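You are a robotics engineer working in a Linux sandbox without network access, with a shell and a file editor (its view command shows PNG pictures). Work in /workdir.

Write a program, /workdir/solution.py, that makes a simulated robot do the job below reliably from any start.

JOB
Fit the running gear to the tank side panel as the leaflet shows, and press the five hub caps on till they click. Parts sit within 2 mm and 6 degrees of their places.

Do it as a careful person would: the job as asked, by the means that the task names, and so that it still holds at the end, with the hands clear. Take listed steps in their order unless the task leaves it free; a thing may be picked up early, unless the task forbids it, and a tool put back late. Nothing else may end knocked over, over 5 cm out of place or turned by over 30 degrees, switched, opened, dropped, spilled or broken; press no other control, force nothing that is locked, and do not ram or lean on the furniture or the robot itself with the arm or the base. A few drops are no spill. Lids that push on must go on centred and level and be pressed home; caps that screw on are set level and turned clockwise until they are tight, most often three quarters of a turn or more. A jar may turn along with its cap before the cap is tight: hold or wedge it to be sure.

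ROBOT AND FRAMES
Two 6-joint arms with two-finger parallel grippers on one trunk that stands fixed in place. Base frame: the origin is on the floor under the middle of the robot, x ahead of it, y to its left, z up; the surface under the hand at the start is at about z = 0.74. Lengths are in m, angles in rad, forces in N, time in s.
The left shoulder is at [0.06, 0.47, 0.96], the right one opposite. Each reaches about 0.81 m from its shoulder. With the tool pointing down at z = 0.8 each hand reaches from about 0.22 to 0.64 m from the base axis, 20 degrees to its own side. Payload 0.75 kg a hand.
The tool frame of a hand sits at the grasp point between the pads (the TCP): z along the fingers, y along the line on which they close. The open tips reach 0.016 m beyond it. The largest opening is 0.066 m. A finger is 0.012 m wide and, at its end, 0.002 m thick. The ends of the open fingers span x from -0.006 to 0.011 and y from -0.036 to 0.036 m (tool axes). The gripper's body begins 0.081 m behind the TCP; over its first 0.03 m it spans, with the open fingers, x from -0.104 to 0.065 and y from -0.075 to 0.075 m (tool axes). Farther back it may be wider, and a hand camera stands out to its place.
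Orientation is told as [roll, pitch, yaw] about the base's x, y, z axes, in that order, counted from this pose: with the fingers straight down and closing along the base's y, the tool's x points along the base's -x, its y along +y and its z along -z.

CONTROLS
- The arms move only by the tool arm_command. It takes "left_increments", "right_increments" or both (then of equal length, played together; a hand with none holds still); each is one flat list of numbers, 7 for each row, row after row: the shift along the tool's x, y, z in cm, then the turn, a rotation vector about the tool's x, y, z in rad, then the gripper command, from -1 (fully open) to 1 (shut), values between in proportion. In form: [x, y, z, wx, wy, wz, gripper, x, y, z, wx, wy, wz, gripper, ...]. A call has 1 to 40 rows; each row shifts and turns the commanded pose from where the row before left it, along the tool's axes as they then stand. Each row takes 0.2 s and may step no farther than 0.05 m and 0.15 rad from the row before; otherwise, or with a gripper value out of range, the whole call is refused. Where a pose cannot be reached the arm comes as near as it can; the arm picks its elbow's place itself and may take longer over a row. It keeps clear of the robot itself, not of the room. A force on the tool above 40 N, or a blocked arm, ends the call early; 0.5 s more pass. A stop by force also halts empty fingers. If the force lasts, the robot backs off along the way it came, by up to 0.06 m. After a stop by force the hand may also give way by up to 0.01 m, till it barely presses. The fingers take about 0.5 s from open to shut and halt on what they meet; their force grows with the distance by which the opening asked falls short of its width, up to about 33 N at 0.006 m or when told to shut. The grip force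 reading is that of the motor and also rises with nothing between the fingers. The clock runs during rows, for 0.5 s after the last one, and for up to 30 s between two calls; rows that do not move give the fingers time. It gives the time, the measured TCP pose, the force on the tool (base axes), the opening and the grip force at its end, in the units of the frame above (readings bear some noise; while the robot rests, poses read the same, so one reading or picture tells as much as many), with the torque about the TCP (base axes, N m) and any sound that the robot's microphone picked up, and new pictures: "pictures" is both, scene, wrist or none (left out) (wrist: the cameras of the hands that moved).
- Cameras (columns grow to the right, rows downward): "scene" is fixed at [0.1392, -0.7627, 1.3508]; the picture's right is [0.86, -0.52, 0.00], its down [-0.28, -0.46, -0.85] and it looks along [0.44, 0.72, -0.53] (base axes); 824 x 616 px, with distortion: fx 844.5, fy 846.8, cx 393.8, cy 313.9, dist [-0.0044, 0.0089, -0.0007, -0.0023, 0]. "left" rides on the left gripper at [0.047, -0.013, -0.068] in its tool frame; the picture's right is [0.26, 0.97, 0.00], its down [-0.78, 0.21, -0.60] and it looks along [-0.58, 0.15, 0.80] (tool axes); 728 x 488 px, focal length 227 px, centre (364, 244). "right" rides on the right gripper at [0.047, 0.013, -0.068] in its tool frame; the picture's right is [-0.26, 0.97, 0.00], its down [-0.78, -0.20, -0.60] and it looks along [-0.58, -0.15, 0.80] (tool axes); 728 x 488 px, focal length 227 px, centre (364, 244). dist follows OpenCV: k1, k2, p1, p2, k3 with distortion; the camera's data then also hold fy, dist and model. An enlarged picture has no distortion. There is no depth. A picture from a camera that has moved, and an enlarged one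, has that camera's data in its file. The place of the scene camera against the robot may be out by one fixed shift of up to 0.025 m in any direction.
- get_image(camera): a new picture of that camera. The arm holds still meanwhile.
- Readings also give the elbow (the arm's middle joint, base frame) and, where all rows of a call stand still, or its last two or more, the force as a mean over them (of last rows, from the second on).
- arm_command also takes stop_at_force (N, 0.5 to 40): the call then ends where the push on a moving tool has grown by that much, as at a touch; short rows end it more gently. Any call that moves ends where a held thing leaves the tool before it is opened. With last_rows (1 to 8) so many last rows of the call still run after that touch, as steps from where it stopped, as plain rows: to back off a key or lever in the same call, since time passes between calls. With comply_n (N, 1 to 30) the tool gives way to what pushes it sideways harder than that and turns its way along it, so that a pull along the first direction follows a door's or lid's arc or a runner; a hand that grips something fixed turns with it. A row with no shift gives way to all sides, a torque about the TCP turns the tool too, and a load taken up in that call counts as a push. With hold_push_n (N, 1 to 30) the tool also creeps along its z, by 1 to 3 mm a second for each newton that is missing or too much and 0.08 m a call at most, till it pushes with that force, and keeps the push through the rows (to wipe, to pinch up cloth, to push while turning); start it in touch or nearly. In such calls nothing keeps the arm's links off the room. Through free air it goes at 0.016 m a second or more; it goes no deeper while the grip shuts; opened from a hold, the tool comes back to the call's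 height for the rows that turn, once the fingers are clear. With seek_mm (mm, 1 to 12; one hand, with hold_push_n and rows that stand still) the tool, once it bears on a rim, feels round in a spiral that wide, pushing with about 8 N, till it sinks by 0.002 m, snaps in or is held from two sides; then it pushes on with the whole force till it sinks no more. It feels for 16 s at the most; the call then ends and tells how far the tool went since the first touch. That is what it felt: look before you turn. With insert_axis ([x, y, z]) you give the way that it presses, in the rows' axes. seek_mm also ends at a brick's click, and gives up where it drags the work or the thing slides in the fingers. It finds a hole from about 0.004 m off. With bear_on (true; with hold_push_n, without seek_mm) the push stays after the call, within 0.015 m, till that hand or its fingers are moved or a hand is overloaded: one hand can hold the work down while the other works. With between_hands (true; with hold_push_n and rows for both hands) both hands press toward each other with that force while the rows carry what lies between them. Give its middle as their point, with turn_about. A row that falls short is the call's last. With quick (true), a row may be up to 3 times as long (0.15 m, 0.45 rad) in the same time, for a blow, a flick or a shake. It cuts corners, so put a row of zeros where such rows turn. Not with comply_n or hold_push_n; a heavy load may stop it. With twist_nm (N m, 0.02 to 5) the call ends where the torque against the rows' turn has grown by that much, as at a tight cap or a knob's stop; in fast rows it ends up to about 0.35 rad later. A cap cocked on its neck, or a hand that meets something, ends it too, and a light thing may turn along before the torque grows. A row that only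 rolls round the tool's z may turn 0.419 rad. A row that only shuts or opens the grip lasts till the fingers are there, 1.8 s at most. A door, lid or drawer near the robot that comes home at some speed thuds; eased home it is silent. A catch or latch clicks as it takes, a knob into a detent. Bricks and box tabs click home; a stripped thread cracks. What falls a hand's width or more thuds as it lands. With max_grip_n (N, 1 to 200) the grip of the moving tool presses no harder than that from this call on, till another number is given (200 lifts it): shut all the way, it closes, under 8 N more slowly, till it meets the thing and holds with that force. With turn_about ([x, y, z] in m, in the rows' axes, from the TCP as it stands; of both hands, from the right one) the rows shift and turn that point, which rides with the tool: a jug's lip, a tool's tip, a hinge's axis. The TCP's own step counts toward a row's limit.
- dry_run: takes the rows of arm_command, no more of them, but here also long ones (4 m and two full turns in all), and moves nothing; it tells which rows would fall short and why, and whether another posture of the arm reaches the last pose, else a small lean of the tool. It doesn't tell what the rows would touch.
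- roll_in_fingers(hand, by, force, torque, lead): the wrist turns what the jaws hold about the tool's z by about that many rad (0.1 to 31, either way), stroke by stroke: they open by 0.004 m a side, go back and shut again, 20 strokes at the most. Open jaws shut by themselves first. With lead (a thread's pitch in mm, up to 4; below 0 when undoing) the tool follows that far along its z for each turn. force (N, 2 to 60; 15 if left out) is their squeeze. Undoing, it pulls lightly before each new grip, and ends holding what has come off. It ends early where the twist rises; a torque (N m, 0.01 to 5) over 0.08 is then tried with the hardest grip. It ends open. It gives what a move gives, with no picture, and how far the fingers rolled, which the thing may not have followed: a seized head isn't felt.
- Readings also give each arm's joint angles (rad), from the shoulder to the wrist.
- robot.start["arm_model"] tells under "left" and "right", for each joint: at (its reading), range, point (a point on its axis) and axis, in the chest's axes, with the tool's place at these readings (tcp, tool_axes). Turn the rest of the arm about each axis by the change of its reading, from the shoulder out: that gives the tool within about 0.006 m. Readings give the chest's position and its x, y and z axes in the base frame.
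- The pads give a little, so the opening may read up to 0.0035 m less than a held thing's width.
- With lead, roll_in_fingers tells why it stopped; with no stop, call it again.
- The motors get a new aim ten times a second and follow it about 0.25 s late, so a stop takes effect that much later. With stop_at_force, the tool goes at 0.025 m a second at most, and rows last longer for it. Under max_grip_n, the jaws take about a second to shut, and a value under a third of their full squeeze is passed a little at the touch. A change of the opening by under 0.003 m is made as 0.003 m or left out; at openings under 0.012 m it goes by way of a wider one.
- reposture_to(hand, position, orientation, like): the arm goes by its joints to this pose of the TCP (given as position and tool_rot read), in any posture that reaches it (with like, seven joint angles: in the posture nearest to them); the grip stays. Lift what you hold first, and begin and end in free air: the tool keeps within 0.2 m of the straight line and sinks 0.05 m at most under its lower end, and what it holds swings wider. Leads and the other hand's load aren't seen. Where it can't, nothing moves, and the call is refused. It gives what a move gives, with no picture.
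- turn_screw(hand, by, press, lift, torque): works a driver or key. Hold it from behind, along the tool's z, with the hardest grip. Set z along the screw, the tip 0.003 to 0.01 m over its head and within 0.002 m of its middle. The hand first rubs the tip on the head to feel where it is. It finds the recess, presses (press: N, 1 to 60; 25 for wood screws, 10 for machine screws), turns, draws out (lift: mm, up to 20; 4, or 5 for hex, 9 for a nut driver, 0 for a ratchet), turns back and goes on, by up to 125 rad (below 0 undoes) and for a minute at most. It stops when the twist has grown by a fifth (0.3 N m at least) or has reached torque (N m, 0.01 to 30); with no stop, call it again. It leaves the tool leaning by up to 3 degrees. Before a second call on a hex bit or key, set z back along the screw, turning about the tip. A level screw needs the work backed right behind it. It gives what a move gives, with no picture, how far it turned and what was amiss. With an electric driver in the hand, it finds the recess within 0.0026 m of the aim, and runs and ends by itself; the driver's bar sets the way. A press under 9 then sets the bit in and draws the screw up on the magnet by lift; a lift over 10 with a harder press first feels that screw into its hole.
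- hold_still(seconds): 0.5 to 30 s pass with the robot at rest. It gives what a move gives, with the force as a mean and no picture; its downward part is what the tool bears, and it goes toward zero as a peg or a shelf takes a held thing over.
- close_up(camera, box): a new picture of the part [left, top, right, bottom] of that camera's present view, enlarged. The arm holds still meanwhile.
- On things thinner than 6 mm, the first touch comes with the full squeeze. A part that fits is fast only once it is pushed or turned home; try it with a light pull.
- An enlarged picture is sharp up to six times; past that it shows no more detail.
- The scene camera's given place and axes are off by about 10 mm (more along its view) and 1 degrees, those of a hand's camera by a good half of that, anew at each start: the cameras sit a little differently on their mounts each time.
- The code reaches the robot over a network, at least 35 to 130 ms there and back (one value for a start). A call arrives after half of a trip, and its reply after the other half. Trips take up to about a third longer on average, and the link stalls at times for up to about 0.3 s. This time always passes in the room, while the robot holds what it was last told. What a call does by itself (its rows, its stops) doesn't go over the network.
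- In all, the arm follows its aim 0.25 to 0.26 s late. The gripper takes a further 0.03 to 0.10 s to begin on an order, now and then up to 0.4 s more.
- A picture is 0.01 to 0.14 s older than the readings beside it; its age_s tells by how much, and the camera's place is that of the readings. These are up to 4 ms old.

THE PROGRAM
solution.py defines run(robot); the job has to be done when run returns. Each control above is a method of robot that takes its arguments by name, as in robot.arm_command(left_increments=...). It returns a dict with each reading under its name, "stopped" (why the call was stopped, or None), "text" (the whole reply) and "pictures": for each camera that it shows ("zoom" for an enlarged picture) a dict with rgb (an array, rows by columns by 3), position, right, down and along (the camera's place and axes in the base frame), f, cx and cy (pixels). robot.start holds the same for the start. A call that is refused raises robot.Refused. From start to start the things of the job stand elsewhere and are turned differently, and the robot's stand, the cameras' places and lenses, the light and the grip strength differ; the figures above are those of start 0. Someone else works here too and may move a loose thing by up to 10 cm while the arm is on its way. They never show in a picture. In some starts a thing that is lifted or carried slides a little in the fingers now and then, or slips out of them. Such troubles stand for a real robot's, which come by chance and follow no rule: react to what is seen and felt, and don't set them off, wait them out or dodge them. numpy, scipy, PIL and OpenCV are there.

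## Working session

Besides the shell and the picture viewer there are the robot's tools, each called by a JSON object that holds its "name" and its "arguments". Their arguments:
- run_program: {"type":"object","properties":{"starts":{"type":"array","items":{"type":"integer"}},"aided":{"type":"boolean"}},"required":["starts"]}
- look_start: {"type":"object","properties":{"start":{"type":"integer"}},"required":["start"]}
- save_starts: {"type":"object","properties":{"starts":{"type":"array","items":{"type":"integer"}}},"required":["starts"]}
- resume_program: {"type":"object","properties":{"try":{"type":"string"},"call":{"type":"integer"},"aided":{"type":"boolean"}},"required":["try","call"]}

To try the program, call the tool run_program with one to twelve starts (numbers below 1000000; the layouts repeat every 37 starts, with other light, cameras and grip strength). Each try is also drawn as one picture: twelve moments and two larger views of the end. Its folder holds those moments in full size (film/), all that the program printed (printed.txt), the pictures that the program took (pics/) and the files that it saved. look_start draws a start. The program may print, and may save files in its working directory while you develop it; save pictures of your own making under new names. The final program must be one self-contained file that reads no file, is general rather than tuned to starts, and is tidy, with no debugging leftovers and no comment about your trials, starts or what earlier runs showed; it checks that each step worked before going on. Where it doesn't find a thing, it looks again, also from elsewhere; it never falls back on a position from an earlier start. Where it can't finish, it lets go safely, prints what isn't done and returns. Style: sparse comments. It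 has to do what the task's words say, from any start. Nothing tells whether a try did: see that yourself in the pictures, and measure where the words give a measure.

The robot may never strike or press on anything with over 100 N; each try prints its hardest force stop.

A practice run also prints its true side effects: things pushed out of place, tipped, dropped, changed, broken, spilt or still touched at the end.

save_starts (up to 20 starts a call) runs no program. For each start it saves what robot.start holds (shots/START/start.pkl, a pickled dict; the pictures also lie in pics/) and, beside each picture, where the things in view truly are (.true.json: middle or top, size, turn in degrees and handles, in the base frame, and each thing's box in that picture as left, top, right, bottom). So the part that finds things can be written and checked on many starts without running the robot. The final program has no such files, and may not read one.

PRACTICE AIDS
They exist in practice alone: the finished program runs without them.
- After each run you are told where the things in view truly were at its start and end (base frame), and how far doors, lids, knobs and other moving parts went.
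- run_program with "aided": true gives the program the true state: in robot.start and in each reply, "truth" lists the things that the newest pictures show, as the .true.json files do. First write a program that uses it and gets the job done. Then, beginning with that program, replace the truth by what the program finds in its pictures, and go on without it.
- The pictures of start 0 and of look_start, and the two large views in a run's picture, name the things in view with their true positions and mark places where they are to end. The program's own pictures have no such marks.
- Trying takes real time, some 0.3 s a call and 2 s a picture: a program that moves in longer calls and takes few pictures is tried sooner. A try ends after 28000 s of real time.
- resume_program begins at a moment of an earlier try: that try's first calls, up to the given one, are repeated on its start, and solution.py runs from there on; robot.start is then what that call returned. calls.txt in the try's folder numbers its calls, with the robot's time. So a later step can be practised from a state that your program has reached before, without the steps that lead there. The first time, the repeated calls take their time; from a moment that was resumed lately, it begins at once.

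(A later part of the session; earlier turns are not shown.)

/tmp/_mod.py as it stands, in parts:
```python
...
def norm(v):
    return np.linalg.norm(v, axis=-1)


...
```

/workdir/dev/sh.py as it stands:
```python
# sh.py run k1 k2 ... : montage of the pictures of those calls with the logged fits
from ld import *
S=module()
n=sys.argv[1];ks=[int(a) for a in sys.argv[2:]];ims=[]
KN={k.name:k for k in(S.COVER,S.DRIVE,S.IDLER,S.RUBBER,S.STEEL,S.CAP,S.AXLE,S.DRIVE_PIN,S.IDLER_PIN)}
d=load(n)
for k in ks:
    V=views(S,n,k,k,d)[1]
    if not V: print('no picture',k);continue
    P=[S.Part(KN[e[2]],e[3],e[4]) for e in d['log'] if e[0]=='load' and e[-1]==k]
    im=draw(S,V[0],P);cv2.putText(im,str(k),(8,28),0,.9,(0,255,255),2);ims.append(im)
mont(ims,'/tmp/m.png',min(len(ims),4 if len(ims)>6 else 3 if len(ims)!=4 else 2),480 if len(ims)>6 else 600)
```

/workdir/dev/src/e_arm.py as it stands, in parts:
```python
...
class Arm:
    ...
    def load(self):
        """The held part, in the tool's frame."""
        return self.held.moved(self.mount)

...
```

```bash
cd /workdir; L=runs/016_start81/log.txt; n=$(grep -n 'does not click' $L | head -1 | cut -d: -f1); m=$(grep -n 'heard pop' $L | head -1 | cut -d: -f1); sed -n "$((n-22)),$((m+12))p" $L | grep -v '^  over' | cut -c1-170
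```

```text
  load [ 3.26 -0.26 12.15] [12.11 -0.33] share 0.64  w 15.0 at [56.46 61.36 48.55] tilt 0.5 # 522
  load [ 3.24 -0.26 12.2 ] [11.79 -0.45] share 0.61  w 15.0 at [57.26 62.11 43.24] tilt 0.7 # 525
  kept 0.172 0.57
  load [ 3.44 -0.24 12.06] [ 8.59 -0.15] share 0.76  w 15.0 at [56.22 63.18 37.57] tilt 3.2 # 528
  load [ 3.46 -0.24 12.05] [ 8.74 -0.1 ] share 0.69  w 15.0 at [55.92 62.98 37.89] tilt 0.5 # 531
  load [ 3.54 -0.28 11.79] [8.99 0.03] share 0.65  w 15.0 at [56.77 62.62 35.02] tilt 0.2 # 535
  press 6 [ 0.31 -0.06  4.02] [0.3, 0.5, 14.9]
  load [ 3.47 -0.25 11.86] [ 8.75 -0.21] share 0.72  w 15.0 at [56.4  62.84 30.91] tilt 0.2 # 538
  press 10 [-0.06  0.16 -0.09] [-7.3, 7.3, 13.5]
  load [ 3.56 -0.29 11.66] [ 8.69 -0.45] share 0.70  w 15.0 at [56.25 62.89 31.01] tilt 0.3 # 541
  press 14 [-0.21  0.21  0.01] [1.2, 0.0, 18.3]
  kept 0.166 0.54
  load [ 3.58 -0.33 11.25] [ 8.83 -0.66] share 0.54  w 15.0 at [56.09 62.98 31.04] tilt 0.6 # 544
  press 18 [-0.37  0.3   0.04] [-7.7, 9.0, 21.0]
  load [ 3.59 -0.36 10.94] [ 8.85 -0.63] share 0.67  w 15.0 at [56.03 62.97 31.16] tilt 0.5 # 547
  press 22 [-0.43  0.29  0.16] [7.7, -6.7, 27.3]
  load [ 3.53 -0.34 10.93] [ 8.67 -0.68] share 0.64  w 15.0 at [56.1  62.95 31.13] tilt 0.5 # 550
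  press 26 [-0.36  0.27  0.13] [-4.2, 5.3, 29.2]
SETBACK the cap does not click None
mount hub cap [56.47 62.68 31.  ] cost 5.2 0 [-0.75  1.18  0.67  0.01  1.17  0.04]
  load [ 3.4  -0.31 11.13] [ 8.95 -0.65] share 0.67  w 15.0 at [54.17 65.19 54.24] tilt 1.1 # 555
  load [ 3.45 -0.31 11.08] [ 8.96 -0.77] share 0.65  w 15.0 at [56.03 64.92 44.06] tilt 0.5 # 558
  load [ 3.42 -0.32 11.1 ] [ 9.09 -0.77] share 0.70  w 15.0 at [55.78 65.13 40.15] tilt 0.8 # 561
  load [ 3.38 -0.29 11.15] [ 9.1  -0.78] share 0.70  w 15.0 at [55.99 62.16 36.36] tilt 0.1 # 564
  kept 0.170 0.59
  load [ 3.49 -0.33 11.21] [ 6.54 -1.76] share 0.69  w 15.0 at [55.71 61.1  34.58] tilt 3.2 # 568
  press 6 [-0.76 -1.58  3.58] [-4.1, 3.6, 8.4]
  load [ 3.52 -0.33 11.23] [ 6.17 -2.07] share 0.64  w 15.0 at [54.74 61.37 33.74] tilt 3.3 # 571
  press 10 [-1.73 -1.31  2.74] [-10.5, 9.5, 13.2]
  load [ 3.52 -0.32 11.26] [ 5.75 -2.41] share 0.63  w 15.0 at [54.86 61.29 33.67] tilt 3.9 # 574
  press 14 [-1.6  -1.4   2.67] [-2.8, 2.2, 18.0]
  load [ 3.5  -0.32 11.29] [ 5.78 -2.69] share 0.64  w 15.0 at [54.95 61.22 33.61] tilt 3.9 # 577
  press 18 [-1.51 -1.46  2.61] [-11.1, 9.4, 20.5]
  load [ 3.53 -0.34 11.27] [ 5.46 -2.89] share 0.65  w 15.0 at [54.97 61.21 33.6 ] tilt 4.3 # 580
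  press 22 [-1.5  -1.47  2.6 ] [-3.6, 3.1, 24.4]
  load [ 3.63 -0.36 11.18] [ 4.32 -3.07] share 0.72  w 15.0 at [55.   61.17 33.66] tilt 5.4 # 583
  press 26 [-1.47 -1.51  2.66] [-6.3, 5.8, 29.8]
SETBACK the cap does not click None
mount hub cap [56.47 62.68 31.  ] cost 6.3 0 [-0.75  1.26  0.51 -0.01  1.32 -0.24]
  kept 0.118 0.47
  load [ 3.65 -0.39 11.22] [12.99 -1.55] share 0.71  w 15.0 at [55.6  62.09 61.09] tilt 8.5 # 588
SETBACK the part has slid in the fingers None
mount hub cap [56.47 62.68 31.  ] cost 5.4 0 [-0.75  1.11  0.82  0.    1.02 -0.04]
  load [ 3.62 -0.39 11.18] [13.72 -1.44] share 0.67  w 15.0 at [57.48 64.49 58.39] tilt 0.9 # 591
  load [ 3.62 -0.4  11.15] [14.19 -1.29] share 0.67  w 15.0 at [56.79 61.34 49.67] tilt 0.5 # 594
  load [ 3.63 -0.4  11.13] [14.53 -1.19] share 0.67  w 15.0 at [55.88 62.17 41.99] tilt 0.4 # 597
  load [ 3.59 -0.39 11.26] [15.   -1.15] share 0.70  w 15.0 at [57.43 60.19 36.4 ] tilt 0.3 # 601
  press 6 [ 0.96 -2.49  5.4 ] [4.2, -3.8, 12.8]
  load [ 3.54 -0.36 11.38] [14.83 -1.16] share 0.71  w 15.0 at [57.36 60.06 36.24] tilt 0.5 # 604
  press 10 [ 0.89 -2.62  5.24] [-2.8, 2.1, 15.2]
SETBACK the cap does not click None
set down left [ 45.   330.     7.54] [ 0.16 -0.08  0.98] [-0.33  0.8   1.54  0.03  0.76  0.01] # 606
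  load [ 3.52 -0.32 11.51] [15.22 -1.02] share 0.66  w 15.0 at [ 45.92 330.13  60.8 ] tilt 9.8 # 609
  kept 0.109 0.35
  load [ 3.78 -0.31 10.92] [ 6.88 -0.52] share 0.71  w 15.0 at [ 51.5  329.54  31.36] tilt 0.6 # 612
STOPPED left stopped in row 3 (left hand): the force on the tool passed its limit at 43 N (the readings are from after the stop); the commanded pose is now the measured o
SETBACK the hand was stopped None
  heard pop # 614
set down left [-105.     90.      7.12] [ 0.05 -0.11  0.99] [-0.95  0.9   1.34  0.03  0.93  0.08] # 614
  load [ 3.66 -0.27 10.97] [ 7.   -0.49] share 0.70  w 15.0 at [-109.11   90.9    54.21] tilt 7.5 # 618
  load [ 3.64 -0.26 10.98] [ 7.09 -0.55] share 0.80  w 15.0 at [-106.01   92.02   11.1 ] tilt 7.3 # 621
  load [ 3.66 -0.27 10.96] [ 7.28 -0.51] share 0.81  w 15.0 at [-105.98   92.04    3.33] tilt 7.6 # 624
pick hub cap [22.11 -1.84  6.2 ] [0. 0. 1.] left cost 5.4 pitch 18 skew 0.00 [-0.96  1.31  0.54  0.31  1.15 -1.07] # 627
  seen [ 0.1   0.24 -0.43] share 0.95 tool off [-1.41  0.85 52.15] # 630
  seen [ 0.11  0.01 -0.4 ] share 0.84 tool off [-1.6   0.12 20.46] # 633
  seen [-0.02  0.02 -0.33] share 0.86 tool off [-0.84  1.68  6.43] # 636
  grip [-0.12  0.74 -0.22]
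  kept 0.160 0.51
  load [ 3.3  -0.17 12.97] [18.49 -1.06] share 0.71  w 14.7 at [22.97 -2.73 58.52] tilt 0.8 # 642
mount hub cap [56.47 62.68 31.  ] cost 2.2 0 [-0.75  1.04  0.97 -0.    0.84  0.01]
```

```bash
cd /workdir/dev; cat > t32.py <<'E'
import pickle,sys
d=pickle.load(open('/workdir/runs/%s/log.pkl'%sys.argv[1],'rb'))
full=len(sys.argv)>4
for k in range(int(sys.argv[2]),int(sys.argv[3])+1):
    n,kw,r=d['calls'][k-1]
    if full: print(k,n,kw,'\n',r['text'][:1200]);continue
    a='left' if 'left_increments' in kw else 'right'
    print(k,n,r.get('time_s'),'heard',r.get('heard'),r.get('stopped'),(r.get(a+'_contact_force'),r.get(a+'_finger_force'),len(kw[a+'_increments'])//7) if n=='arm_command' else [l for l in r['text'].split('\n') if 'heard' in l or 'snap' in l])
E
python3 t32.py 016_start83 286 286 f; python3 t32.py 016_start83 280 287;  python3 t32.py 016_start81 528 554; python3 t32.py 016_start81 534 534 f
```

```text
286 arm_command {'left_increments': [0.6989200029615006, 0.013119316483772153, 1.1679240217686127, -0.0009410523152990381, 0.00032745013342523437, 0.0010512596767550877, 1.0, 1.1102230246251565e-14, 0.0, -5.551115123125783e-15, -9.414597457991517e-19, 4.539995150391683e-17, 5.914810904146925e-19, 1.0]} 
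 time_s: 503.9
left_position: [0.5909, 0.0682, 0.7957]
left_tool_rot: [0.005, -0.544, 0.002]
left_contact_force: [2.1, -2.2, 1.3]
left_wrist_torque: [-0.09, -0.12, -0.08]
left_width: 0.0043
left_finger_force: 32.8
left_joint angles: [0.756, 1.121, 0.0, 0.688, -0.45, 0.974, 0.948]
left_elbow: [0.275, 0.267, 1.037]
right_position: [0.2616, -0.4006, 1.0213]
right_tool_rot: [-0.016, 0.003, 0.367]
right_contact_force: [1.7, 1.1, 1.0]
right_wrist_torque: [-0.09, 0.12, -0.01]
right_width: 0.0445
right_finger_force: 0.2
right_joint angles: [0.347, -0.475, 0.0, 2.155, -0.016, 1.464, -0.019]
right_elbow: [-0.019, -0.4991, 1.2539]
left joints allow a turn about the tool's z of: [4.014, -2.094]
chest position: [0.0, -0.0, 0.9601]
chest axes: [[1.0, 0.0, 0.0002], [0.0, 1.0, 0.0], [-0.0002, 0.0, 1.0]]
heard: crash
stopped in row 2 (left hand): the held thing left the tool; the commanded pose is now the measured one
280 arm_command 500.7 heard None None ([-13.9, 12.7, 3.0], 33.1, 2)
281 get_image None heard None None []
282 close_up None heard None None []
283 arm_command 502.0 heard None None ([-11.9, 12.3, 2.3], 33.0, 2)
284 get_image None heard None None []
285 close_up None heard None None []
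286 arm_command 503.9 heard crash stopped in row 2 (left hand): the held thing left the tool; the commanded pose is now the measured one ([2.1, -2.2, 1.3], 32.8, 2)
287 arm_command 505.3 heard None None ([-10.7, 10.8, 0.9], 0.1, 3)
528 close_up None heard None None []
529 arm_command 658.7 heard None None ([-12.8, 13.2, 1.1], 30.2, 3)
530 get_image None heard None None []
531 close_up None heard None None []
532 arm_command 660.0 heard None None ([-0.9, 0.4, 8.9], 29.8, 2)
533 arm_command 661.2 heard None None ([0.3, 0.5, 14.9], 29.7, 3)
534 get_image None heard None None []
535 close_up None heard None None []
536 arm_command 662.6 heard None None ([-7.3, 7.3, 13.5], 29.5, 3)
537 get_image None heard None None []
538 close_up None heard None None []
539 arm_command 664.1 heard None None ([1.2, 0.0, 18.3], 29.7, 3)
540 get_image None heard None None []
541 close_up None heard None None []
542 arm_command 665.6 heard None None ([-7.7, 9.0, 21.0], 29.7, 3)
543 get_image None heard None None []
544 close_up None heard None None []
545 arm_command 668.3 heard None None ([7.7, -6.7, 27.3], 29.7, 3)
546 get_image None heard None None []
547 close_up None heard None None []
548 arm_command 669.8 heard None None ([-4.2, 5.3, 29.2], 30.1, 3)
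549 get_image None heard None None []
550 close_up None heard None None []
551 arm_command 671.2 heard None None ([-1.3, 1.9, 4.4], 30.1, 3)
552 arm_command 672.6 heard None None ([5.7, -4.9, -9.0], 30.2, 4)
553 arm_command 681.5 heard None None ([12.9, -12.5, -6.5], 30.0, 13)
554 get_image None heard None None []
534 get_image {'camera': 'left'} 
 taken
```

```bash
cd /workdir/dev; python3 sh.py 016_start83 285 284 291 292 295 298; python3 - <<'E'
import pickle
d=pickle.load(open('/workdir/runs/016_start83/log.pkl','rb'))
for k in (284,285,286,287,288,289,290,291):
    n,kw,r=d['calls'][k-1];print(k,n,[ (t['name'],t['centre'],t.get('tilt')) for t in r.get('truth') or [] if 'rubber' in t['name'] or 'panel' in t['name'] or 'shard' in t['name']])
print(d['calls'][283][2]['truth'][0])
E
```

```text
284 get_image [('rubber-tyred road wheel', [0.497, -0.457, 0.758], 16), ('rubber-tyred road wheel', [0.591, 0.066, 0.797], 0), ('tank side panel', [0.608, -0.051, 0.766], 0)]
285 close_up [('rubber-tyred road wheel', [0.497, -0.457, 0.758], 16), ('rubber-tyred road wheel', [0.591, 0.066, 0.797], 0), ('tank side panel', [0.608, -0.051, 0.766], 0)]
286 arm_command [('rubber-tyred road wheel', [0.497, -0.457, 0.758], 16), ('rubber-tyred road wheel', [-8.55, 7.95, -59.989], 1), ('tank side panel', [0.608, -0.051, 0.766], 0)]
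287 arm_command [('rubber-tyred road wheel', [0.497, -0.457, 0.758], 16), ('rubber-tyred road wheel', [-8.55, 7.95, -59.989], 1), ('tank side panel', [0.608, -0.051, 0.766], 0)]
288 arm_command [('rubber-tyred road wheel', [0.497, -0.457, 0.758], 16), ('rubber-tyred road wheel', [-8.55, 7.95, -59.989], 1), ('tank side panel', [0.608, -0.051, 0.766], 0)]
289 reposture_to [('rubber-tyred road wheel', [0.497, -0.457, 0.758], 16), ('rubber-tyred road wheel', [-8.55, 7.95, -59.989], 1), ('tank side panel', [0.608, -0.051, 0.766], 0)]
290 arm_command [('rubber-tyred road wheel', [0.497, -0.457, 0.758], 16), ('rubber-tyred road wheel', [-8.55, 7.95, -59.989], 1), ('tank side panel', [0.608, -0.051, 0.766], 0)]
291 get_image [('rubber-tyred road wheel', [0.497, -0.457, 0.758], 16), ('rubber-tyred road wheel', [-8.55, 7.95, -59.989], 1), ('tank side panel', [0.608, -0.051, 0.766], 0)]
{'name': 'rubber-tyred road wheel', 'centre': [0.497, -0.457, 0.758], 'size': [0.052, 0.052, 0.022], 'yaw': -97.0, 'tilt': 16, 'foot_top_z': [0.739, 0.776]}
```

View /tmp/m.png

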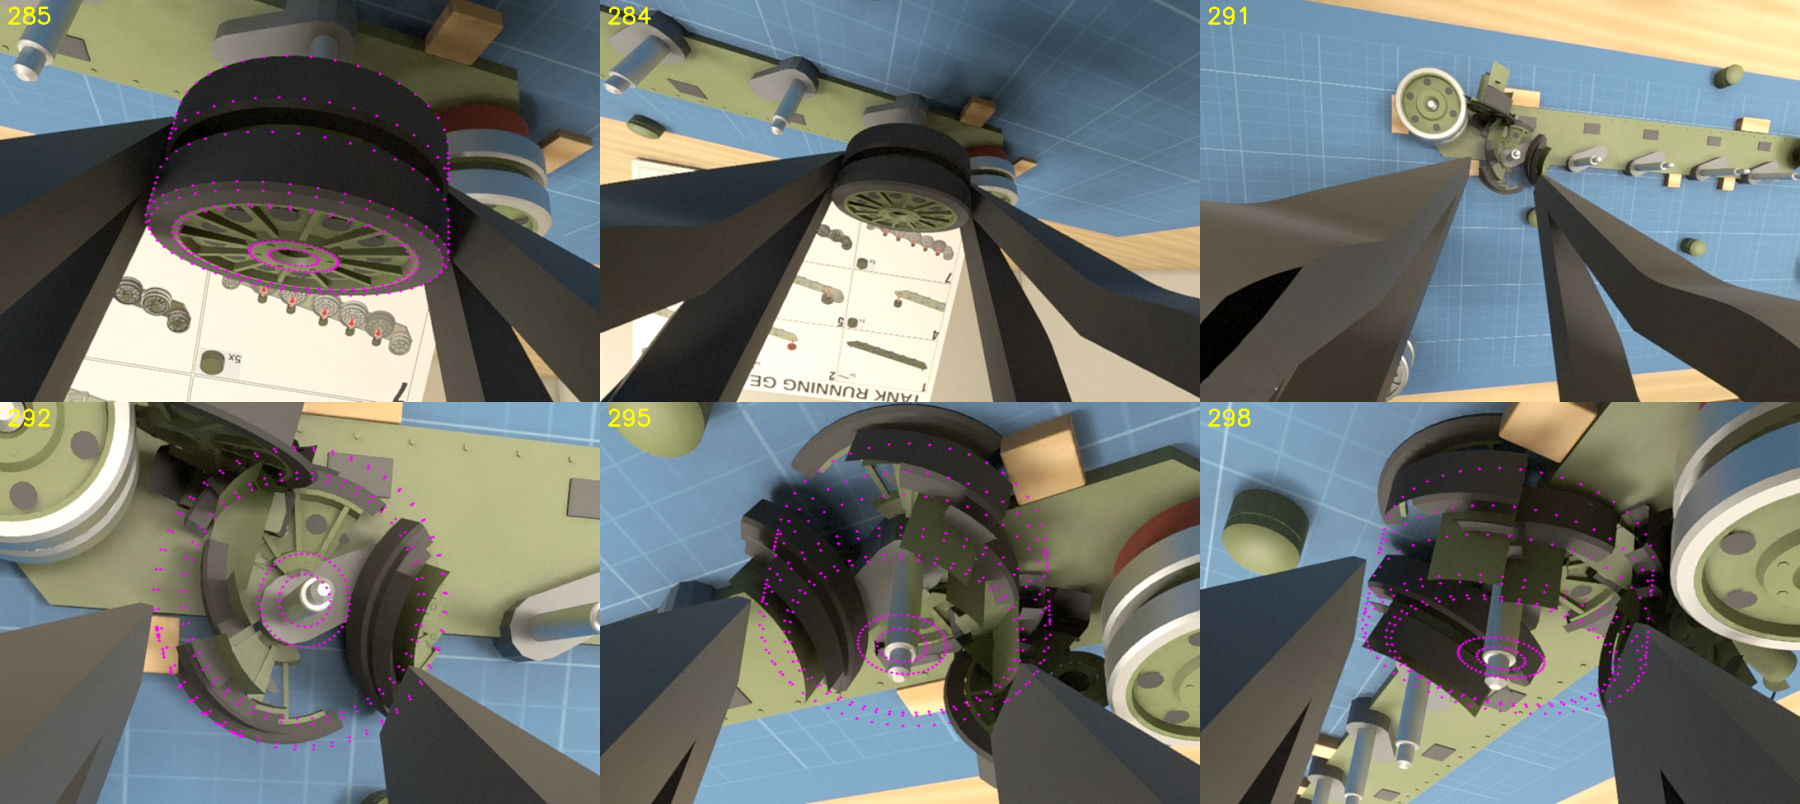

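```bash
cd /workdir; L=runs/016_start76/log.txt; grep -n -E '^panel|  pin|errors' $L | cut -c1-150; grep -E '^mount|^  in |SETBACK|SEATED|^set down|press' $L | cut -c1-150 | head -90
```

```text
4:panel 0.69314873 [75.   0.5  0. ] -0.25
5:  pin [ 79.66 169.14  -0.  ] 0.65
6:  pin [ 55.99 117.19   0.  ] 0.90
7:  pin [56.46 62.49  0.  ] 0.87
8:  pin [56.5   8.32  0.  ] 0.87
9:  pin [ 56.52 -55.88   0.  ] 0.92
10:  pin [  56.23 -111.86    0.  ] 0.84
11:  pin [  80.58 -167.85   -0.  ] 0.63
12:  errors [0.27 0.35 0.4  0.41 0.17 0.3  0.35]
13:panel [75.78  0.49  0.  ] [array([ 79.92, 169.2 ]), array([  80.64, -168.2 ])]
mount final drive cover [ 79.92 169.2    4.  ] cost 1.3 0.005 [-0.54  1.14  0.86  0.01  0.95 -0.  ]
  in [ -0.21  -0.57 -10.84]
  SEATED final drive cover [ 0.29 -0.03  0.46] tilt 1.1 0.84 # 159
mount drive wheel [ 79.92 169.2   14.  ] cost 0.3 0 [-0.54  0.98  1.16 -0.01  0.59  0.04]
  in [ 1.53 -0.5  -2.41]
SETBACK the part does not go on its pin None
mount drive wheel [ 79.92 169.2   14.  ] cost 1.4 0 [-0.41  0.99  1.2  -0.66  0.61  1.27]
  in [ 3.66 -1.3   2.71]
SETBACK the part does not go on its pin None
mount drive wheel [ 79.92 169.2   14.  ] cost 1.9 0 [-0.31  1.21  0.82 -0.77  1.14  1.83]
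  in [ 4.39 -2.7   3.47]
SETBACK the part does not go on its pin None
mount drive wheel [ 79.92 169.2   14.  ] cost 2.0 0 [-0.3   1.22  0.82 -0.82  1.15  1.87]
  in [ 6.16 -4.02  3.81]
SETBACK the part does not go on its pin None
set down left [ -5.   330.    11.08] [-0.01 -0.05  1.  ] [-0.08  1.07  1.17 -0.56  1.37  2.42] # 247
mount drive wheel [ 79.92 169.2   14.  ] cost 0.1 0 [-0.54  1.12  0.83 -0.01  1.    0.03]
  in [ 1.92 -1.56  2.6 ]
SETBACK the part does not go on its pin None
mount drive wheel [ 79.92 169.2   14.  ] cost 0.5 0 [-0.53  0.98  1.19 -0.05  0.53  0.02]
  in [ 4.67 -2.52  2.44]
SETBACK the part does not go on its pin None
mount drive wheel [ 79.92 169.2   14.  ] cost 1.6 0 [-0.39  1.01  1.22 -0.83  0.61  1.37]
  in [ 5.07 -2.54  3.48]
SETBACK the part does not go on its pin None
mount drive wheel [ 79.92 169.2   14.  ] cost 1.8 0 [-0.36  1.02  1.23 -0.95  0.65  1.59]
  in [ 5.12 -2.58  3.53]
SETBACK the part does not go on its pin None
set down left [ -5.   330.    10.24] [-0.01  0.01  1.  ] [-0.08  1.07  1.17 -0.56  1.37  2.43] # 352
mount drive wheel [ 79.92 169.2   14.  ] cost 0.1 0 [-0.54  1.13  0.83 -0.01  1.01  0.05]
  in [ 2.25 -1.51  3.04]
SETBACK the part does not go on its pin None
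mount drive wheel [ 79.92 169.2   14.  ] cost 1.3 0 [-0.42  1.    1.19 -0.63  0.6   1.13]
  in [ 4.88 -2.09  2.23]
SETBACK the part does not go on its pin None
mount drive wheel [ 79.92 169.2   14.  ] cost 2.2 0 [-0.3   1.24  0.82 -0.84  1.15  1.8 ]
  in [ 4.97 -4.12  3.63]
SETBACK the part does not go on its pin None
mount drive wheel [ 79.92 169.2   14.  ] cost 2.2 0 [-0.3   1.24  0.82 -0.85  1.15  1.81]
  in [ 4.6  -2.83  3.64]
SETBACK the part does not go on its pin None
set down left [ -5.   330.    13.36] [-0.01  0.04  1.  ] [-0.09  1.18  1.   -0.52  1.56  2.5 ] # 467
mount drive wheel [ 79.92 169.2   14.  ] cost 0.0 0 [-0.54  1.13  0.83 -0.    1.   -0.01]
  in [ 4.83 -2.72  3.68]
SETBACK the part does not go on its pin None
mount drive wheel [ 79.92 169.2   14.  ] cost 0.0 0 [-0.54  1.13  0.83 -0.    1.   -0.02]
  in [ 3.26 -1.52  3.83]
SETBACK the part does not go on its pin None
mount drive wheel [ 79.92 169.2   14.  ] cost 0.0 0 [-0.54  1.12  0.84 -0.    1.   -0.01]
  in [ 7.46 -1.64  3.79]
SETBACK the part does not go on its pin None
mount drive wheel [ 79.92 169.2   14.  ] cost 0.0 0 [-0.54  1.12  0.84 -0.    1.   -0.01]
  in [ 1.97 -1.06 -3.05]
SETBACK the part does not go on its pin None
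set down left [ -5.   330.    10.25] [ 0.01 -0.01  1.  ] [-0.33  0.74  1.66 -0.    0.56  0.01] # 579
mount drive wheel [ 79.92 169.2   14.  ] cost 0.1 0 [-0.54  1.13  0.84 -0.01  0.99  0.04]
  in [  0.85   0.05 -12.02]
  SEATED drive wheel [ 2.66 -0.04 -0.02] tilt 1.3 0.28 # 638
  SEATED drive wheel [ 1.64  0.1  -0.01] tilt 0.9 0.21 # 641
  SEATED drive wheel [ 2.33  0.45 -0.87] tilt 1.4 0.29 # 644
SETBACK the part does not sit right [0.08 0.17 0.02]
  SEATED drive wheel [1.91 0.38 0.03] tilt 0.9 0.30 # 647
  SEATED drive wheel [2.08 0.09 0.77] tilt 1.4 0.31 # 650
  SEATED drive wheel [ 2.07 -0.78  0.78] tilt 0.3 0.26 # 653
mount drive wheel [ 79.92 169.2   14.  ] cost 0.1 0 [-0.55  1.02  1.07  0.01  0.72 -0.03]
  in [ 3.22 -0.01 -7.01]
SETBACK the part does not go on its pin None
mount drive wheel [ 79.92 169.2   14.  ] cost 0.1 0 [-0.55  1.02  1.07  0.01  0.72 -0.03]
  in [ 1.41 -0.66 -7.17]
SETBACK the part does not go on its pin None
mount drive wheel [ 79.92 169.2   14.  ] cost 0.1 0 [-0.55  1.02  1.07  0.01  0.72 -0.03]
  in [ 2.34 -0.91 -6.48]
SETBACK the part does not go on its pin None
mount drive wheel [ 79.92 169.2   14.  ] cost 0.1 0 [-0.55  1.02  1.07  0.01  0.72 -0.03]
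  in [ 1.54 -0.91 -7.32]
SETBACK the part does not go on its pin None
set down left [ 45.   270.    11.53] [ 0.07 -0.02  1.  ] [-0.42  0.87  1.41  0.03  0.6  -0.1 ] # 877
mount drive wheel [ 79.92 169.2   14.  ] cost 0.1 0 [-0.55  1.13  0.83  0.01  1.   -0.04]
  in [ 1.98 -0.84 -6.69]
SETBACK the part does not go on its pin None
mount drive wheel [ 79.92 169.2   14.  ] cost 0.1 0 [-0.55  1.13  0.83  0.01  1.   -0.05]
  in [ 1.01 -0.73 -7.49]
SETBACK the part does not go on its pin None
mount drive wheel [ 79.92 169.2   14.  ] cost 0.1 0 [-0.55  1.13  0.83  0.01  1.   -0.05]
  in [ -0.21  -0.03 -12.9 ]
  SEATED drive wheel [-0.36  0.13 -0.27] tilt 0.1 0.95 # 965
mount idler wheel [  80.64 -168.2    11.  ] cost 0.1 0 [ 0.54  1.13  0.85 -0.02  0.97 -0.05]
  in [ -0.38  -0.44 -13.11]
  SEATED idler wheel [-0.28 -0.45  0.27] tilt 0.1 0.85 # 1016
mount rubber-tyred wheel [ 56.04 116.85   9.  ] cost 0.8 0 [-0.59  1.15  0.81 -0.19  0.98  0.82]
```

```bash
cd /workdir; for s in 82; do L=runs/016_start$s/log.txt; grep -E '^mount|^  in |SETBACK|SEATED|^set down|press|heard|STOPPED' $L | cut -c1-150 | head -62; done; for s in 78 79 86; do echo == $s; grep -E '^mount hub|SETBACK|^set down|press|heard|STOPPED' runs/016_start$s/log.txt | cut -c1-120 | grep -B7 'not click'; done
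```

```text
mount final drive cover [ 80.33 169.03   4.  ] cost 1.4 0.005 [-0.45  1.01  1.12 -0.05  0.76 -0.05]
  in [ -0.57  -0.03 -10.62]
  SEATED final drive cover [-0.33  0.21  0.39] tilt 0.9 0.84 # 173
mount drive wheel [ 80.33 169.03  14.  ] cost 0.2 0 [-0.44  0.95  1.2  -0.06  0.65 -0.02]
  in [ 1.15 -0.18 -2.55]
SETBACK the part does not go on its pin None
mount drive wheel [ 80.33 169.03  14.  ] cost 0.6 0 [-0.45  0.91  1.3   0.01  0.5  -0.12]
  in [ 1.48  0.02 -9.14]
  SEATED drive wheel [1.49 0.07 1.68] tilt 2.7 0.33 # 224
  SEATED drive wheel [ 2.36 -0.21  1.23] tilt 4.2 0.87 # 227
  SEATED drive wheel [ 1.21 -0.33  0.03] tilt 1.1 0.33 # 230
SETBACK the part does not sit right [0.08 0.17 0.02]
  SEATED drive wheel [ 2.36 -0.19  1.13] tilt 4.2 0.86 # 233
  SEATED drive wheel [1.53 0.07 1.91] tilt 6.0 0.67 # 236
  SEATED drive wheel [ 1.26 -0.57  0.24] tilt 1.2 0.35 # 239
mount idler wheel [  80.92 -168.37   11.  ] cost 0.5 0 [ 0.62  1.19  0.73 -0.03  0.97  0.  ]
  in [  0.73  -0.34 -11.58]
  SEATED idler wheel [ 0.57 -0.29  0.45] tilt 0.2 0.83 # 496
mount rubber-tyred wheel [ 56.42 116.69   9.  ] cost 0.4 0 [-0.55  1.06  0.98 -0.05  0.92  0.02]
  in [ -0.43   0.07 -11.96]
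  SEATED rubber-tyred wheel [-0.12  0.22 -0.12] tilt 0.2 0.82 # 533
mount rubber-tyred wheel [  56.82 -112.11    9.  ] cost 1.7 0 [0.6  1.18 0.82 0.43 0.82 2.08]
  in [ 0.77  1.06 -6.57]
SETBACK the part does not go on its pin None
mount rubber-tyred wheel [  56.82 -112.11    9.  ] cost 1.7 0 [0.6  1.18 0.82 0.42 0.82 2.08]
  in [  0.16   0.18 -11.2 ]
  SEATED rubber-tyred wheel [-0.01  0.2  -0.12] tilt 0.2 0.90 # 582
mount steel-rimmed wheel [ 56.72 -55.91   9.  ] cost 1.9 0 [ 0.71  1.31  0.56  0.27  0.85 -0.65]
  in [ -0.75  -0.66 -11.93]
  SEATED steel-rimmed wheel [0.04 0.21 0.24] tilt 0.3 0.81 # 620
mount steel-rimmed wheel [56.52 62.59  9.  ] cost 0.8 0 [-0.57  1.15  0.8  -0.24  0.99  0.76]
  in [  0.41   0.78 -12.23]
  SEATED steel-rimmed wheel [ 0.33  0.83 -0.05] tilt 0.4 0.82 # 653
mount steel-rimmed wheel [56.61  8.49  9.  ] cost 1.4 0 [-0.64  1.23  0.66 -0.25  0.96  0.6 ]
  in [  0.14   0.51 -11.65]
  SEATED steel-rimmed wheel [-0.21  0.55  0.05] tilt 0.4 0.80 # 685
mount hub cap [ 56.42 116.69  31.  ] cost 1.7 0 [-0.54  1.16  0.69 -0.08  1.28 -0.03]
  press 6 [-0.49  0.51  1.04] [3.5, -2.8, 11.6]
  press 10 [-0.46  0.57  1.01] [2.3, -1.6, 13.0]
  heard snap # 722
  press 14 [-0.39  0.28  0.07] [-5.6, 2.7, 16.6]
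mount hub cap [56.52 62.59 31.  ] cost 2.3 0 [-0.62  1.1   0.81 -0.07  1.   -0.01]
  press 6 [-0.71  0.26  1.15] [-7.2, 4.5, 9.1]
  press 10 [-0.52  0.33  0.97] [7.3, -6.3, 13.6]
  press 14 [-0.95  0.42  0.46] [-1.4, 0.1, 14.4]
  press 18 [-1.03  0.46  0.55] [4.4, -3.5, 19.1]
  press 22 [-1.02  0.48  0.65] [7.1, -6.0, 23.5]
  press 26 [-1.06  0.53  0.65] [5.1, -5.2, 25.9]
SETBACK the cap does not click None
set down left [-105.     30.      7.58] [ 0.12 -0.14  0.98] [-0.87  0.98  1.17 -0.08  0.97  0.01] # 787
STOPPED left stopped in row 3 (left hand): the force on the tool passed its limit at 40 N (the readings are from after the stop); the commanded pose i
SETBACK the hand was stopped None
  heard pop # 795
set down left [ 45.   330.     7.16] [ 0.05 -0.    1.  ] [-0.16  0.91  1.31 -0.08  0.9   0.02] # 795
mount hub cap [56.52 62.59 31.  ] cost 1.5 0 [-0.62  0.94  1.2  -0.04  0.5  -0.06]
  press 6 [ -5.52   4.81 -13.76] [-1.7, 2.4, 2.1]
SETBACK the cap does not click None
mount hub cap [56.52 62.59 31.  ] cost 1.5 0 [-0.62  0.94  1.19 -0.04  0.51 -0.06]
  press 6 [ -5.04   4.18 -10.52] [1.4, -1.6, 3.1]
SETBACK the cap does not click None
mount hub cap [56.52 62.59 31.  ] cost 1.5 0 [-0.62  0.94  1.2  -0.04  0.5  -0.05]
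  press 6 [-4.07  5.24 -9.13] [2.0, -0.9, 3.8]
== 78
mount hub cap [  56.66 -112.09   31.  ] cost 0.8 0 [ 0.61  1.02  0.98  0.02  1.15 -0.01]
  press 6 [1.75 1.72 5.27] [-1.1, -0.5, 15.4]
  press 10 [0.58 2.01 3.35] [1.8, 0.9, 13.7]
  press 14 [1.11 1.6  1.75] [5.8, 4.0, 15.5]
  press 18 [1.14 1.47 1.68] [-1.8, -1.0, 19.1]
  press 22 [1.24 1.43 1.56] [-2.8, -2.8, 22.1]
  press 26 [1.45 1.46 1.25] [8.7, 6.7, 26.2]
SETBACK the cap does not click None
--
mount hub cap [  56.66 -112.09   31.  ] cost 3.1 0 [0.61 1.02 0.98 0.02 1.14 0.  ]
  press 6 [0.25 0.24 4.18] [-0.4, -1.0, 15.9]
  press 10 [-0.75 -0.3   0.9 ] [-0.1, -1.1, 16.0]
  press 14 [-0.86 -0.32  0.99] [-3.1, -2.3, 20.8]
  press 18 [-0.84 -0.28  0.95] [2.6, 1.4, 24.3]
  press 22 [-0.82 -0.25  0.93] [-5.3, -4.3, 27.9]
  press 26 [-0.83 -0.26  0.91] [-1.7, -0.7, 32.9]
SETBACK the cap does not click None
== 79
  press 6 [ 0.22 -0.18  1.32] [-9.2, 9.0, 9.9]
  press 10 [ 0.16 -0.17  1.25] [2.2, -1.7, 15.1]
  heard snap # 458
  press 14 [ 0.33 -0.2   0.38] [-7.7, 8.5, 19.4]
mount hub cap [56.43  8.62 31.  ] cost 1.8 0 [ 0.79  1.16  0.72 -0.03  1.03 -0.02]
  press 6 [0.87 1.13 4.71] [-9.9, -9.7, 14.8]
  press 10 [0.81 0.96 4.62] [4.5, 4.1, 18.9]
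SETBACK the cap does not click None
== 86
mount hub cap [56.32 62.6  31.  ] cost 4.7 0 [ 1.11  1.23  0.87 -1.19  0.86 -1.36]
  press 6 [-0.77  0.15  2.11] [-0.8, -0.6, 11.2]
  press 10 [-0.81  0.14  2.05] [-1.7, -4.6, 16.3]
  press 14 [-0.93  0.12  2.05] [-0.6, -3.7, 19.5]
  press 18 [-0.98  0.06  2.  ] [0.2, -3.3, 25.8]
  press 22 [-1.18  0.01  2.07] [6.3, 8.3, 27.2]
  press 26 [-1.16 -0.01  2.04] [8.1, 9.8, 32.5]
SETBACK the cap does not click None
mount hub cap [56.32 62.6  31.  ] cost 8.0 0 [ 1.1   1.22  0.87 -1.14  0.84 -1.42]
  press 6 [-0.19  0.26  2.12] [-2.2, -3.0, 11.9]
  press 10 [-0.17  0.26  2.  ] [2.6, 5.8, 16.5]
  press 14 [-0.26  0.24  1.96] [2.5, 1.5, 20.4]
  press 18 [-0.42  0.21  1.96] [1.4, -0.9, 25.0]
  press 22 [-0.5   0.2   1.92] [4.2, 6.4, 29.5]
  press 26 [-0.64  0.19  1.95] [5.8, 7.7, 34.0]
SETBACK the cap does not click None
mount hub cap [56.32 62.6  31.  ] cost 7.9 0 [ 1.1   1.22  0.88 -1.14  0.84 -1.43]
  press 6 [0.63 0.9  4.63] [-9.0, -12.2, 16.4]
  press 10 [-0.11  0.13  2.01] [-1.2, -2.3, 17.5]
  press 14 [-0.21  0.08  2.13] [1.3, 3.3, 21.4]
  press 18 [-0.26  0.02  2.23] [-0.5, 2.0, 27.3]
  press 22 [-0.31  0.02  2.23] [2.0, 3.9, 31.4]
  press 26 [-0.39 -0.01  2.27] [4.7, 6.4, 35.7]
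SETBACK the cap does not click None
mount hub cap [56.32 62.6  31.  ] cost 8.5 0 [ 1.1   1.24  0.85 -1.13  0.87 -1.4 ]
  press 6 [0.22 0.52 2.09] [-1.4, -3.2, 11.0]
  press 10 [0.26 0.52 2.  ] [-2.1, -8.1, 16.8]
  press 14 [0.   0.41 1.93] [1.1, -1.7, 20.9]
  press 18 [-0.38  0.24  1.94] [2.0, 0.3, 25.4]
  press 22 [-0.35  0.19  1.87] [-0.3, -6.1, 32.9]
  press 26 [-0.48  0.19  1.81] [4.6, 4.0, 35.0]
SETBACK the cap does not click None
--
mount hub cap [56.32 62.6  31.  ] cost 3.6 0 [-0.83  1.15  0.75 -0.    0.9  -0.02]
  press 6 [-0.19  0.2   1.29] [8.2, -9.2, 11.2]
  heard snap # 760
  press 10 [-0.03  0.23  0.35] [-4.2, 4.6, 12.4]
mount hub cap [56.44  8.5  31.  ] cost 3.5 0 [ 0.8   1.21  0.62 -0.04  1.13  0.01]
  press 6 [0.66 0.77 4.44] [4.1, 4.8, 13.7]
  press 10 [0.65 0.7  4.36] [-0.9, -0.4, 15.5]
SETBACK the cap does not click None
```

```bash
cd /workdir/dev; cat > t33.py <<'E'
# t33.py RUN [max call]: changes of the panel's true pose
import pickle,sys,glob
for r in sorted(glob.glob('/workdir/runs/%s*'%sys.argv[1])):
    d=pickle.load(open(r+'/log.pkl','rb'));last=None;out=[]
    for k,(n,kw,rep) in enumerate(d['calls'][:int(sys.argv[2]) if len(sys.argv)>2 else None],1):
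        for t in rep.get('truth') or []:
            if 'panel' in t['name']:
                s=([round(c*1e3) for c in t['centre']],t['yaw'],t.get('tilt'))
                if last is None or max(abs(a-b) for a,b in zip(s[0],last[0]))>1 or s[1]!=last[1] or abs(s[2]-last[2])>0: out.append('%d:%s y%.0f t%d'%(k,s[0],s[1],s[2]));last=s
    print(r[-7:],' '.join(out[:24]))
E
python3 t33.py 016 1000
```

```text
start75 1:[557, 0, 766] y-90 t0 637:[557, 0, 767] y-90 t1 640:[557, 0, 766] y-90 t0
start76 1:[557, 0, 766] y-90 t0 190:[557, 3, 784] y-90 t6 191:[558, 6, 768] y-90 t1 349:[558, 5, 769] y-90 t3 352:[557, 5, 768] y-90 t1 411:[558, 5, 769] y-90 t2 414:[557, 6, 768] y-90 t1 520:[558, 4, 768] y-90 t1 535:[559, 4, 769] y-90 t4 536:[559, 4, 769] y-90 t5 538:[557, 4, 768] y-90 t1 548:[560, 2, 771] y-91 t12 551:[558, 0, 769] y-91 t7 576:[556, -1, 771] y-91 t1 579:[558, 0, 769] y-91 t7 631:[552, 1, 771] y-92 t1 635:[555, 0, 770] y-92 t7 792:[555, 0, 770] y-92 t6 793:[555, 0, 770] y-92 t7 820:[555, 1, 770] y-91 t7 823:[555, 0, 770] y-90 t8 836:[555, 0, 770] y-91 t7 839:[555, 0, 769] y-90 t8 855:[557, 0, 769] y-91 t7
start77 1:[507, -50, 766] y-90 t0
start78 1:[507, -50, 766] y-90 t0 444:[507, -50, 767] y-90 t1 445:[507, -50, 766] y-90 t0 593:[507, -50, 767] y-90 t2 596:[507, -50, 767] y-90 t1 605:[507, -50, 767] y-90 t0
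start79 1:[507, -50, 766] y-90 t0 544:[508, -50, 767] y-90 t1 545:[507, -50, 767] y-90 t2 546:[507, -50, 767] y-90 t1 548:[508, -50, 766] y-90 t0
start80 1:[607, 100, 766] y-90 t0 638:[607, 100, 767] y-90 t2 641:[607, 100, 767] y-90 t1 642:[607, 100, 766] y-90 t0
start81 1:[507, 0, 766] y-90 t0 552:[507, 3, 786] y-90 t2 553:[502, 3, 788] y-92 t2 556:[504, 2, 779] y-92 t1 559:[504, 2, 774] y-92 t1 562:[504, -1, 772] y-92 t0 565:[506, -2, 772] y-92 t0 566:[505, -2, 772] y-92 t4 569:[505, -2, 773] y-92 t6 585:[504, 0, 792] y-93 t4 586:[518, 6, 789] y-77 t9 589:[510, 3, 792] y-88 t2 592:[509, 0, 783] y-88 t2 595:[509, 0, 776] y-88 t1 597:[509, 0, 775] y-88 t2 598:[511, -2, 771] y-88 t0 600:[511, -2, 771] y-88 t1 606:[507, 1, 789] y-89 t2 607:[517, 279, 787] y-68 t10 610:[525, 277, 766] y-68 t0 613:[527, 276, 766] y-68 t0 747:[541, 286, 766] y-58 t0 756:[541, 296, 766] y-52 t0 759:[569, 422, 763] y0 t11
start82 1:[557, 50, 766] y-90 t0 204:[558, 50, 769] y-90 t2 217:[559, 50, 769] y-90 t5 220:[559, 50, 769] y-90 t7 489:[558, 50, 766] y-90 t0 774:[557, 51, 767] y-90 t1 780:[557, 51, 767] y-90 t0 787:[553, 53, 785] y-91 t2 788:[399, 23, 785] y-84 t7 791:[404, 17, 766] y-86 t0 794:[408, 12, 766] y-86 t0 912:[409, 10, 767] y-86 t0
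start83 1:[607, -50, 766] y-90 t0 915:[609, -72, 768] y-90 t1
start84 1:[557, -50, 766] y-90 t0 146:[558, -50, 767] y-90 t1 149:[557, -50, 766] y-90 t0
start85 1:[607, 50, 766] y-90 t0 613:[607, 49, 767] y-90 t2 616:[606, 49, 768] y-90 t3 619:[607, 49, 767] y-90 t2 620:[607, 49, 766] y-90 t0
start86 1:[507, -50, 766] y-90 t0
```

```bash
cd /workdir; cat > solution.py <<'E'
def run(robot):
    r = robot.arm_command(left_increments=[0.6989200029615006, 0.013119316483772153, 1.1679240217686127, -0.0009410523152990381, 0.00032745013342523437, 0.0010512596767550877, 1.0, 0,0,0,0,0,0, 1.0])
    print(r['time_s'], r['left_position'], r['left_contact_force'], r['left_width'], r.get('heard'), r['stopped'])
E
head -3 runs/016_start83/calls.txt | cut -c1-200; sed -n 284,287p runs/016_start83/calls.txt | cut -c1-200
```

```text
1 0.8 s reposture_to
2 4.2 s arm_command
3 5.0 s reposture_to
284 502.2 s get_image
285 502.4 s close_up
286 503.9 s arm_command
287 505.3 s arm_command
```

{"name": "resume_program", "arguments": {"try": "016_start83", "call": 285, "aided": true}}

```text
start 83: the program ran to its end; ended at 504 s after 1 calls; force stops 0; side effects: gear wheel broken; gear side is still touched; picture: runs/017_start83/film.png
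truly, at the start (base frame, m): rubber-tyred road wheel middle [0.497, -0.456, 0.758], turned -97.0 degrees; steel-rimmed road wheel middle [0.431, 0.159, 0.759], turned -51.0 degrees; steel-rimmed road wheel middle [0.5, -0.288, 0.759], turned 10.0 degrees; steel-rimmed road wheel middle [0.495, 0.252, 0.759], turned -47.0 degrees; rubber-tyred road wheel middle [0.681, 0.252, 0.759], turned 88.0 degrees; final drive cover middle [0.546, 0.334, 0.753], turned 167.0 degrees; drive wheel middle [0.418, -0.229, 0.758], turned 144.0 degrees; small idler wheel middle [0.663, -0.283, 0.758], turned 42.0 degrees; hub cap middle [0.522, -0.114, 0.754], turned 135.0 degrees; hub cap middle [0.407, -0.034, 0.754], turned -22.0 degrees; hub cap middle [0.546, 0.04, 0.754], turned -59.0 degrees; hub cap middle [0.674, -0.121, 0.754], turned -159.0 degrees; hub cap middle [0.522, -0.015, 0.754], turned -60.0 degrees; wheels project board middle [0.535, -0.05, 0.746], turned -90.0 degrees; tank side panel middle [0.607, -0.05, 0.766], turned -90.0 degrees
truly, at the end (base frame, m): rubber-tyred road wheel middle [0.497, -0.457, 0.758], turned -97.0 degrees; steel-rimmed road wheel middle [0.432, 0.159, 0.759], turned -52.0 degrees; steel-rimmed road wheel middle [0.5, -0.289, 0.759], turned 10.0 degrees; steel-rimmed road wheel middle [0.496, 0.252, 0.759], turned -47.0 degrees; rubber-tyred road wheel middle [-8.55, 7.95, -59.989], turned 108.0 degrees; final drive cover middle [0.617, 0.117, 0.757], turned 105.0 degrees; drive wheel middle [0.617, 0.117, 0.772], turned -168.0 degrees; small idler wheel middle [0.616, -0.219, 0.769], turned 45.0 degrees; hub cap middle [0.523, -0.115, 0.754], turned 135.0 degrees; hub cap middle [0.408, -0.034, 0.754], turned -22.0 degrees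; hub cap middle [0.547, 0.039, 0.754], turned -59.0 degrees; hub cap middle [0.675, -0.122, 0.754], turned -159.0 degrees; hub cap middle [0.523, -0.016, 0.754], turned -60.0 degrees; tank side panel middle [0.608, -0.051, 0.766], turned -90.0 degrees; wheels project board middle [0.536, -0.051, 0.746], turned -90.0 degrees; wheels leaflet middle [0.85, -0.011, 0.873], turned -84.0 degrees
503.9 [0.5906, 0.0675, 0.7969] [1.6, -1.1, 2.2] 0.0029 crash stopped in row 2 (left hand): the held thing left the tool; the commanded pose is now the measured one
```

```bash
cd /workdir; cat > solution.py <<'E'
import numpy as np
def show(r):
    print(r['time_s'], r['left_position'], r['left_contact_force'], r['left_width'], r['left_finger_force'], r.get('heard'), r['stopped'], [(t['centre'], t['tilt']) for t in r['truth'] if 'rubber' in t['name'] and t['centre'][1] > -.3 or 'panel' in t['name']])
def run(robot):
    row = np.array([0.6989200029615006, 0.013119316483772153, 1.1679240217686127, -0.0009410523152990381, 0.00032745013342523437, 0.0010512596767550877])
    for i in range(4):
        r = robot.arm_command(left_increments=[*(row / 8), 1.0] * 2); show(r)
        if r['stopped']: break
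E
```

```text
(no output)
```

{"name": "resume_program", "arguments": {"try": "016_start83", "call": 285, "aided": true}}

```text
start 83: the program ran to its end; ended at 507 s after 4 calls; force stops 0; side effects: gear wheel is still touched; picture: runs/018_start83/film.png
truly, at the start (base frame, m): rubber-tyred road wheel middle [0.497, -0.456, 0.758], turned -97.0 degrees; steel-rimmed road wheel middle [0.431, 0.159, 0.759], turned -51.0 degrees; steel-rimmed road wheel middle [0.5, -0.288, 0.759], turned 10.0 degrees; steel-rimmed road wheel middle [0.495, 0.252, 0.759], turned -47.0 degrees; rubber-tyred road wheel middle [0.681, 0.252, 0.759], turned 88.0 degrees; final drive cover middle [0.546, 0.334, 0.753], turned 167.0 degrees; drive wheel middle [0.418, -0.229, 0.758], turned 144.0 degrees; small idler wheel middle [0.663, -0.283, 0.758], turned 42.0 degrees; hub cap middle [0.522, -0.114, 0.754], turned 135.0 degrees; hub cap middle [0.407, -0.034, 0.754], turned -22.0 degrees; hub cap middle [0.546, 0.04, 0.754], turned -59.0 degrees; hub cap middle [0.674, -0.121, 0.754], turned -159.0 degrees; hub cap middle [0.522, -0.015, 0.754], turned -60.0 degrees; wheels project board middle [0.535, -0.05, 0.746], turned -90.0 degrees; tank side panel middle [0.607, -0.05, 0.766], turned -90.0 degrees
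truly, at the end (base frame, m): rubber-tyred road wheel middle [0.497, -0.457, 0.758], turned -97.0 degrees; steel-rimmed road wheel middle [0.431, 0.159, 0.759], turned -51.0 degrees; steel-rimmed road wheel middle [0.5, -0.288, 0.759], turned 10.0 degrees; steel-rimmed road wheel middle [0.495, 0.252, 0.759], turned -47.0 degrees; rubber-tyred road wheel middle [0.592, 0.065, 0.785], turned 108.0 degrees; final drive cover middle [0.616, 0.117, 0.757], turned 106.0 degrees; drive wheel middle [0.616, 0.117, 0.772], turned -167.0 degrees; small idler wheel middle [0.615, -0.219, 0.769], turned 45.0 degrees; hub cap middle [0.522, -0.114, 0.754], turned 135.0 degrees; hub cap middle [0.407, -0.034, 0.754], turned -22.0 degrees; hub cap middle [0.546, 0.04, 0.754], turned -59.0 degrees; hub cap middle [0.674, -0.121, 0.754], turned -159.0 degrees; hub cap middle [0.522, -0.015, 0.754], turned -60.0 degrees; tank side panel middle [0.608, -0.051, 0.766], turned -90.0 degrees; wheels project board middle [0.535, -0.05, 0.746], turned -90.0 degrees; wheels leaflet middle [0.85, -0.011, 0.873], turned -84.0 degrees
503.5 [0.5904, 0.0674, 0.8029] [-13.5, 12.5, 2.3] 0.0506 32.9 None None [([0.592, 0.065, 0.796], 0), ([0.608, -0.051, 0.766], 0)]
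504.5 [0.5905, 0.068, 0.7976] [-14.8, 14.3, 2.5] 0.0506 32.9 None None [([0.592, 0.065, 0.791], 0), ([0.608, -0.051, 0.766], 0)]
505.7 [0.5905, 0.068, 0.7953] [-10.4, 8.0, 4.0] 0.0506 32.8 None None [([0.592, 0.065, 0.788], 0), ([0.608, -0.051, 0.766], 0)]
506.6 [0.5905, 0.0677, 0.7916] [-8.3, 7.6, 3.4] 0.0506 32.7 None None [([0.592, 0.065, 0.785], 0), ([0.608, -0.051, 0.766], 0)]
```

```bash
cd /workdir; cat > solution.py <<'E'
import numpy as np
def show(tag, r):
    print(tag, r['left_contact_force'], r['left_width'], r.get('heard'), r['stopped'], [(t['centre'], t['tilt']) for t in r['truth'] if 'rubber' in t['name'] and t['centre'][1] > -.3 or 'panel' in t['name']])
def run(robot):
    down = np.array([0.699, 0.013, 1.168]); down /= np.linalg.norm(down)
    def go(d, y=0, n=1):
        return robot.arm_command(left_increments=[*((down * d + [0, y, 0]) / 10 / n), 0, 0, 0, 1.0] * n + [0] * 6 + [1.0])
    go(-12, 0, 3); go(0, 7, 2)
    for n in (8, 5, 4, 3, 2, 1):
        r = go(17, 0, n); show('face %.0f mm/s' % (85 / n), r)
        if r['stopped']: return
        go(-17, 0, 3)
E
```

```text
(no output)
```

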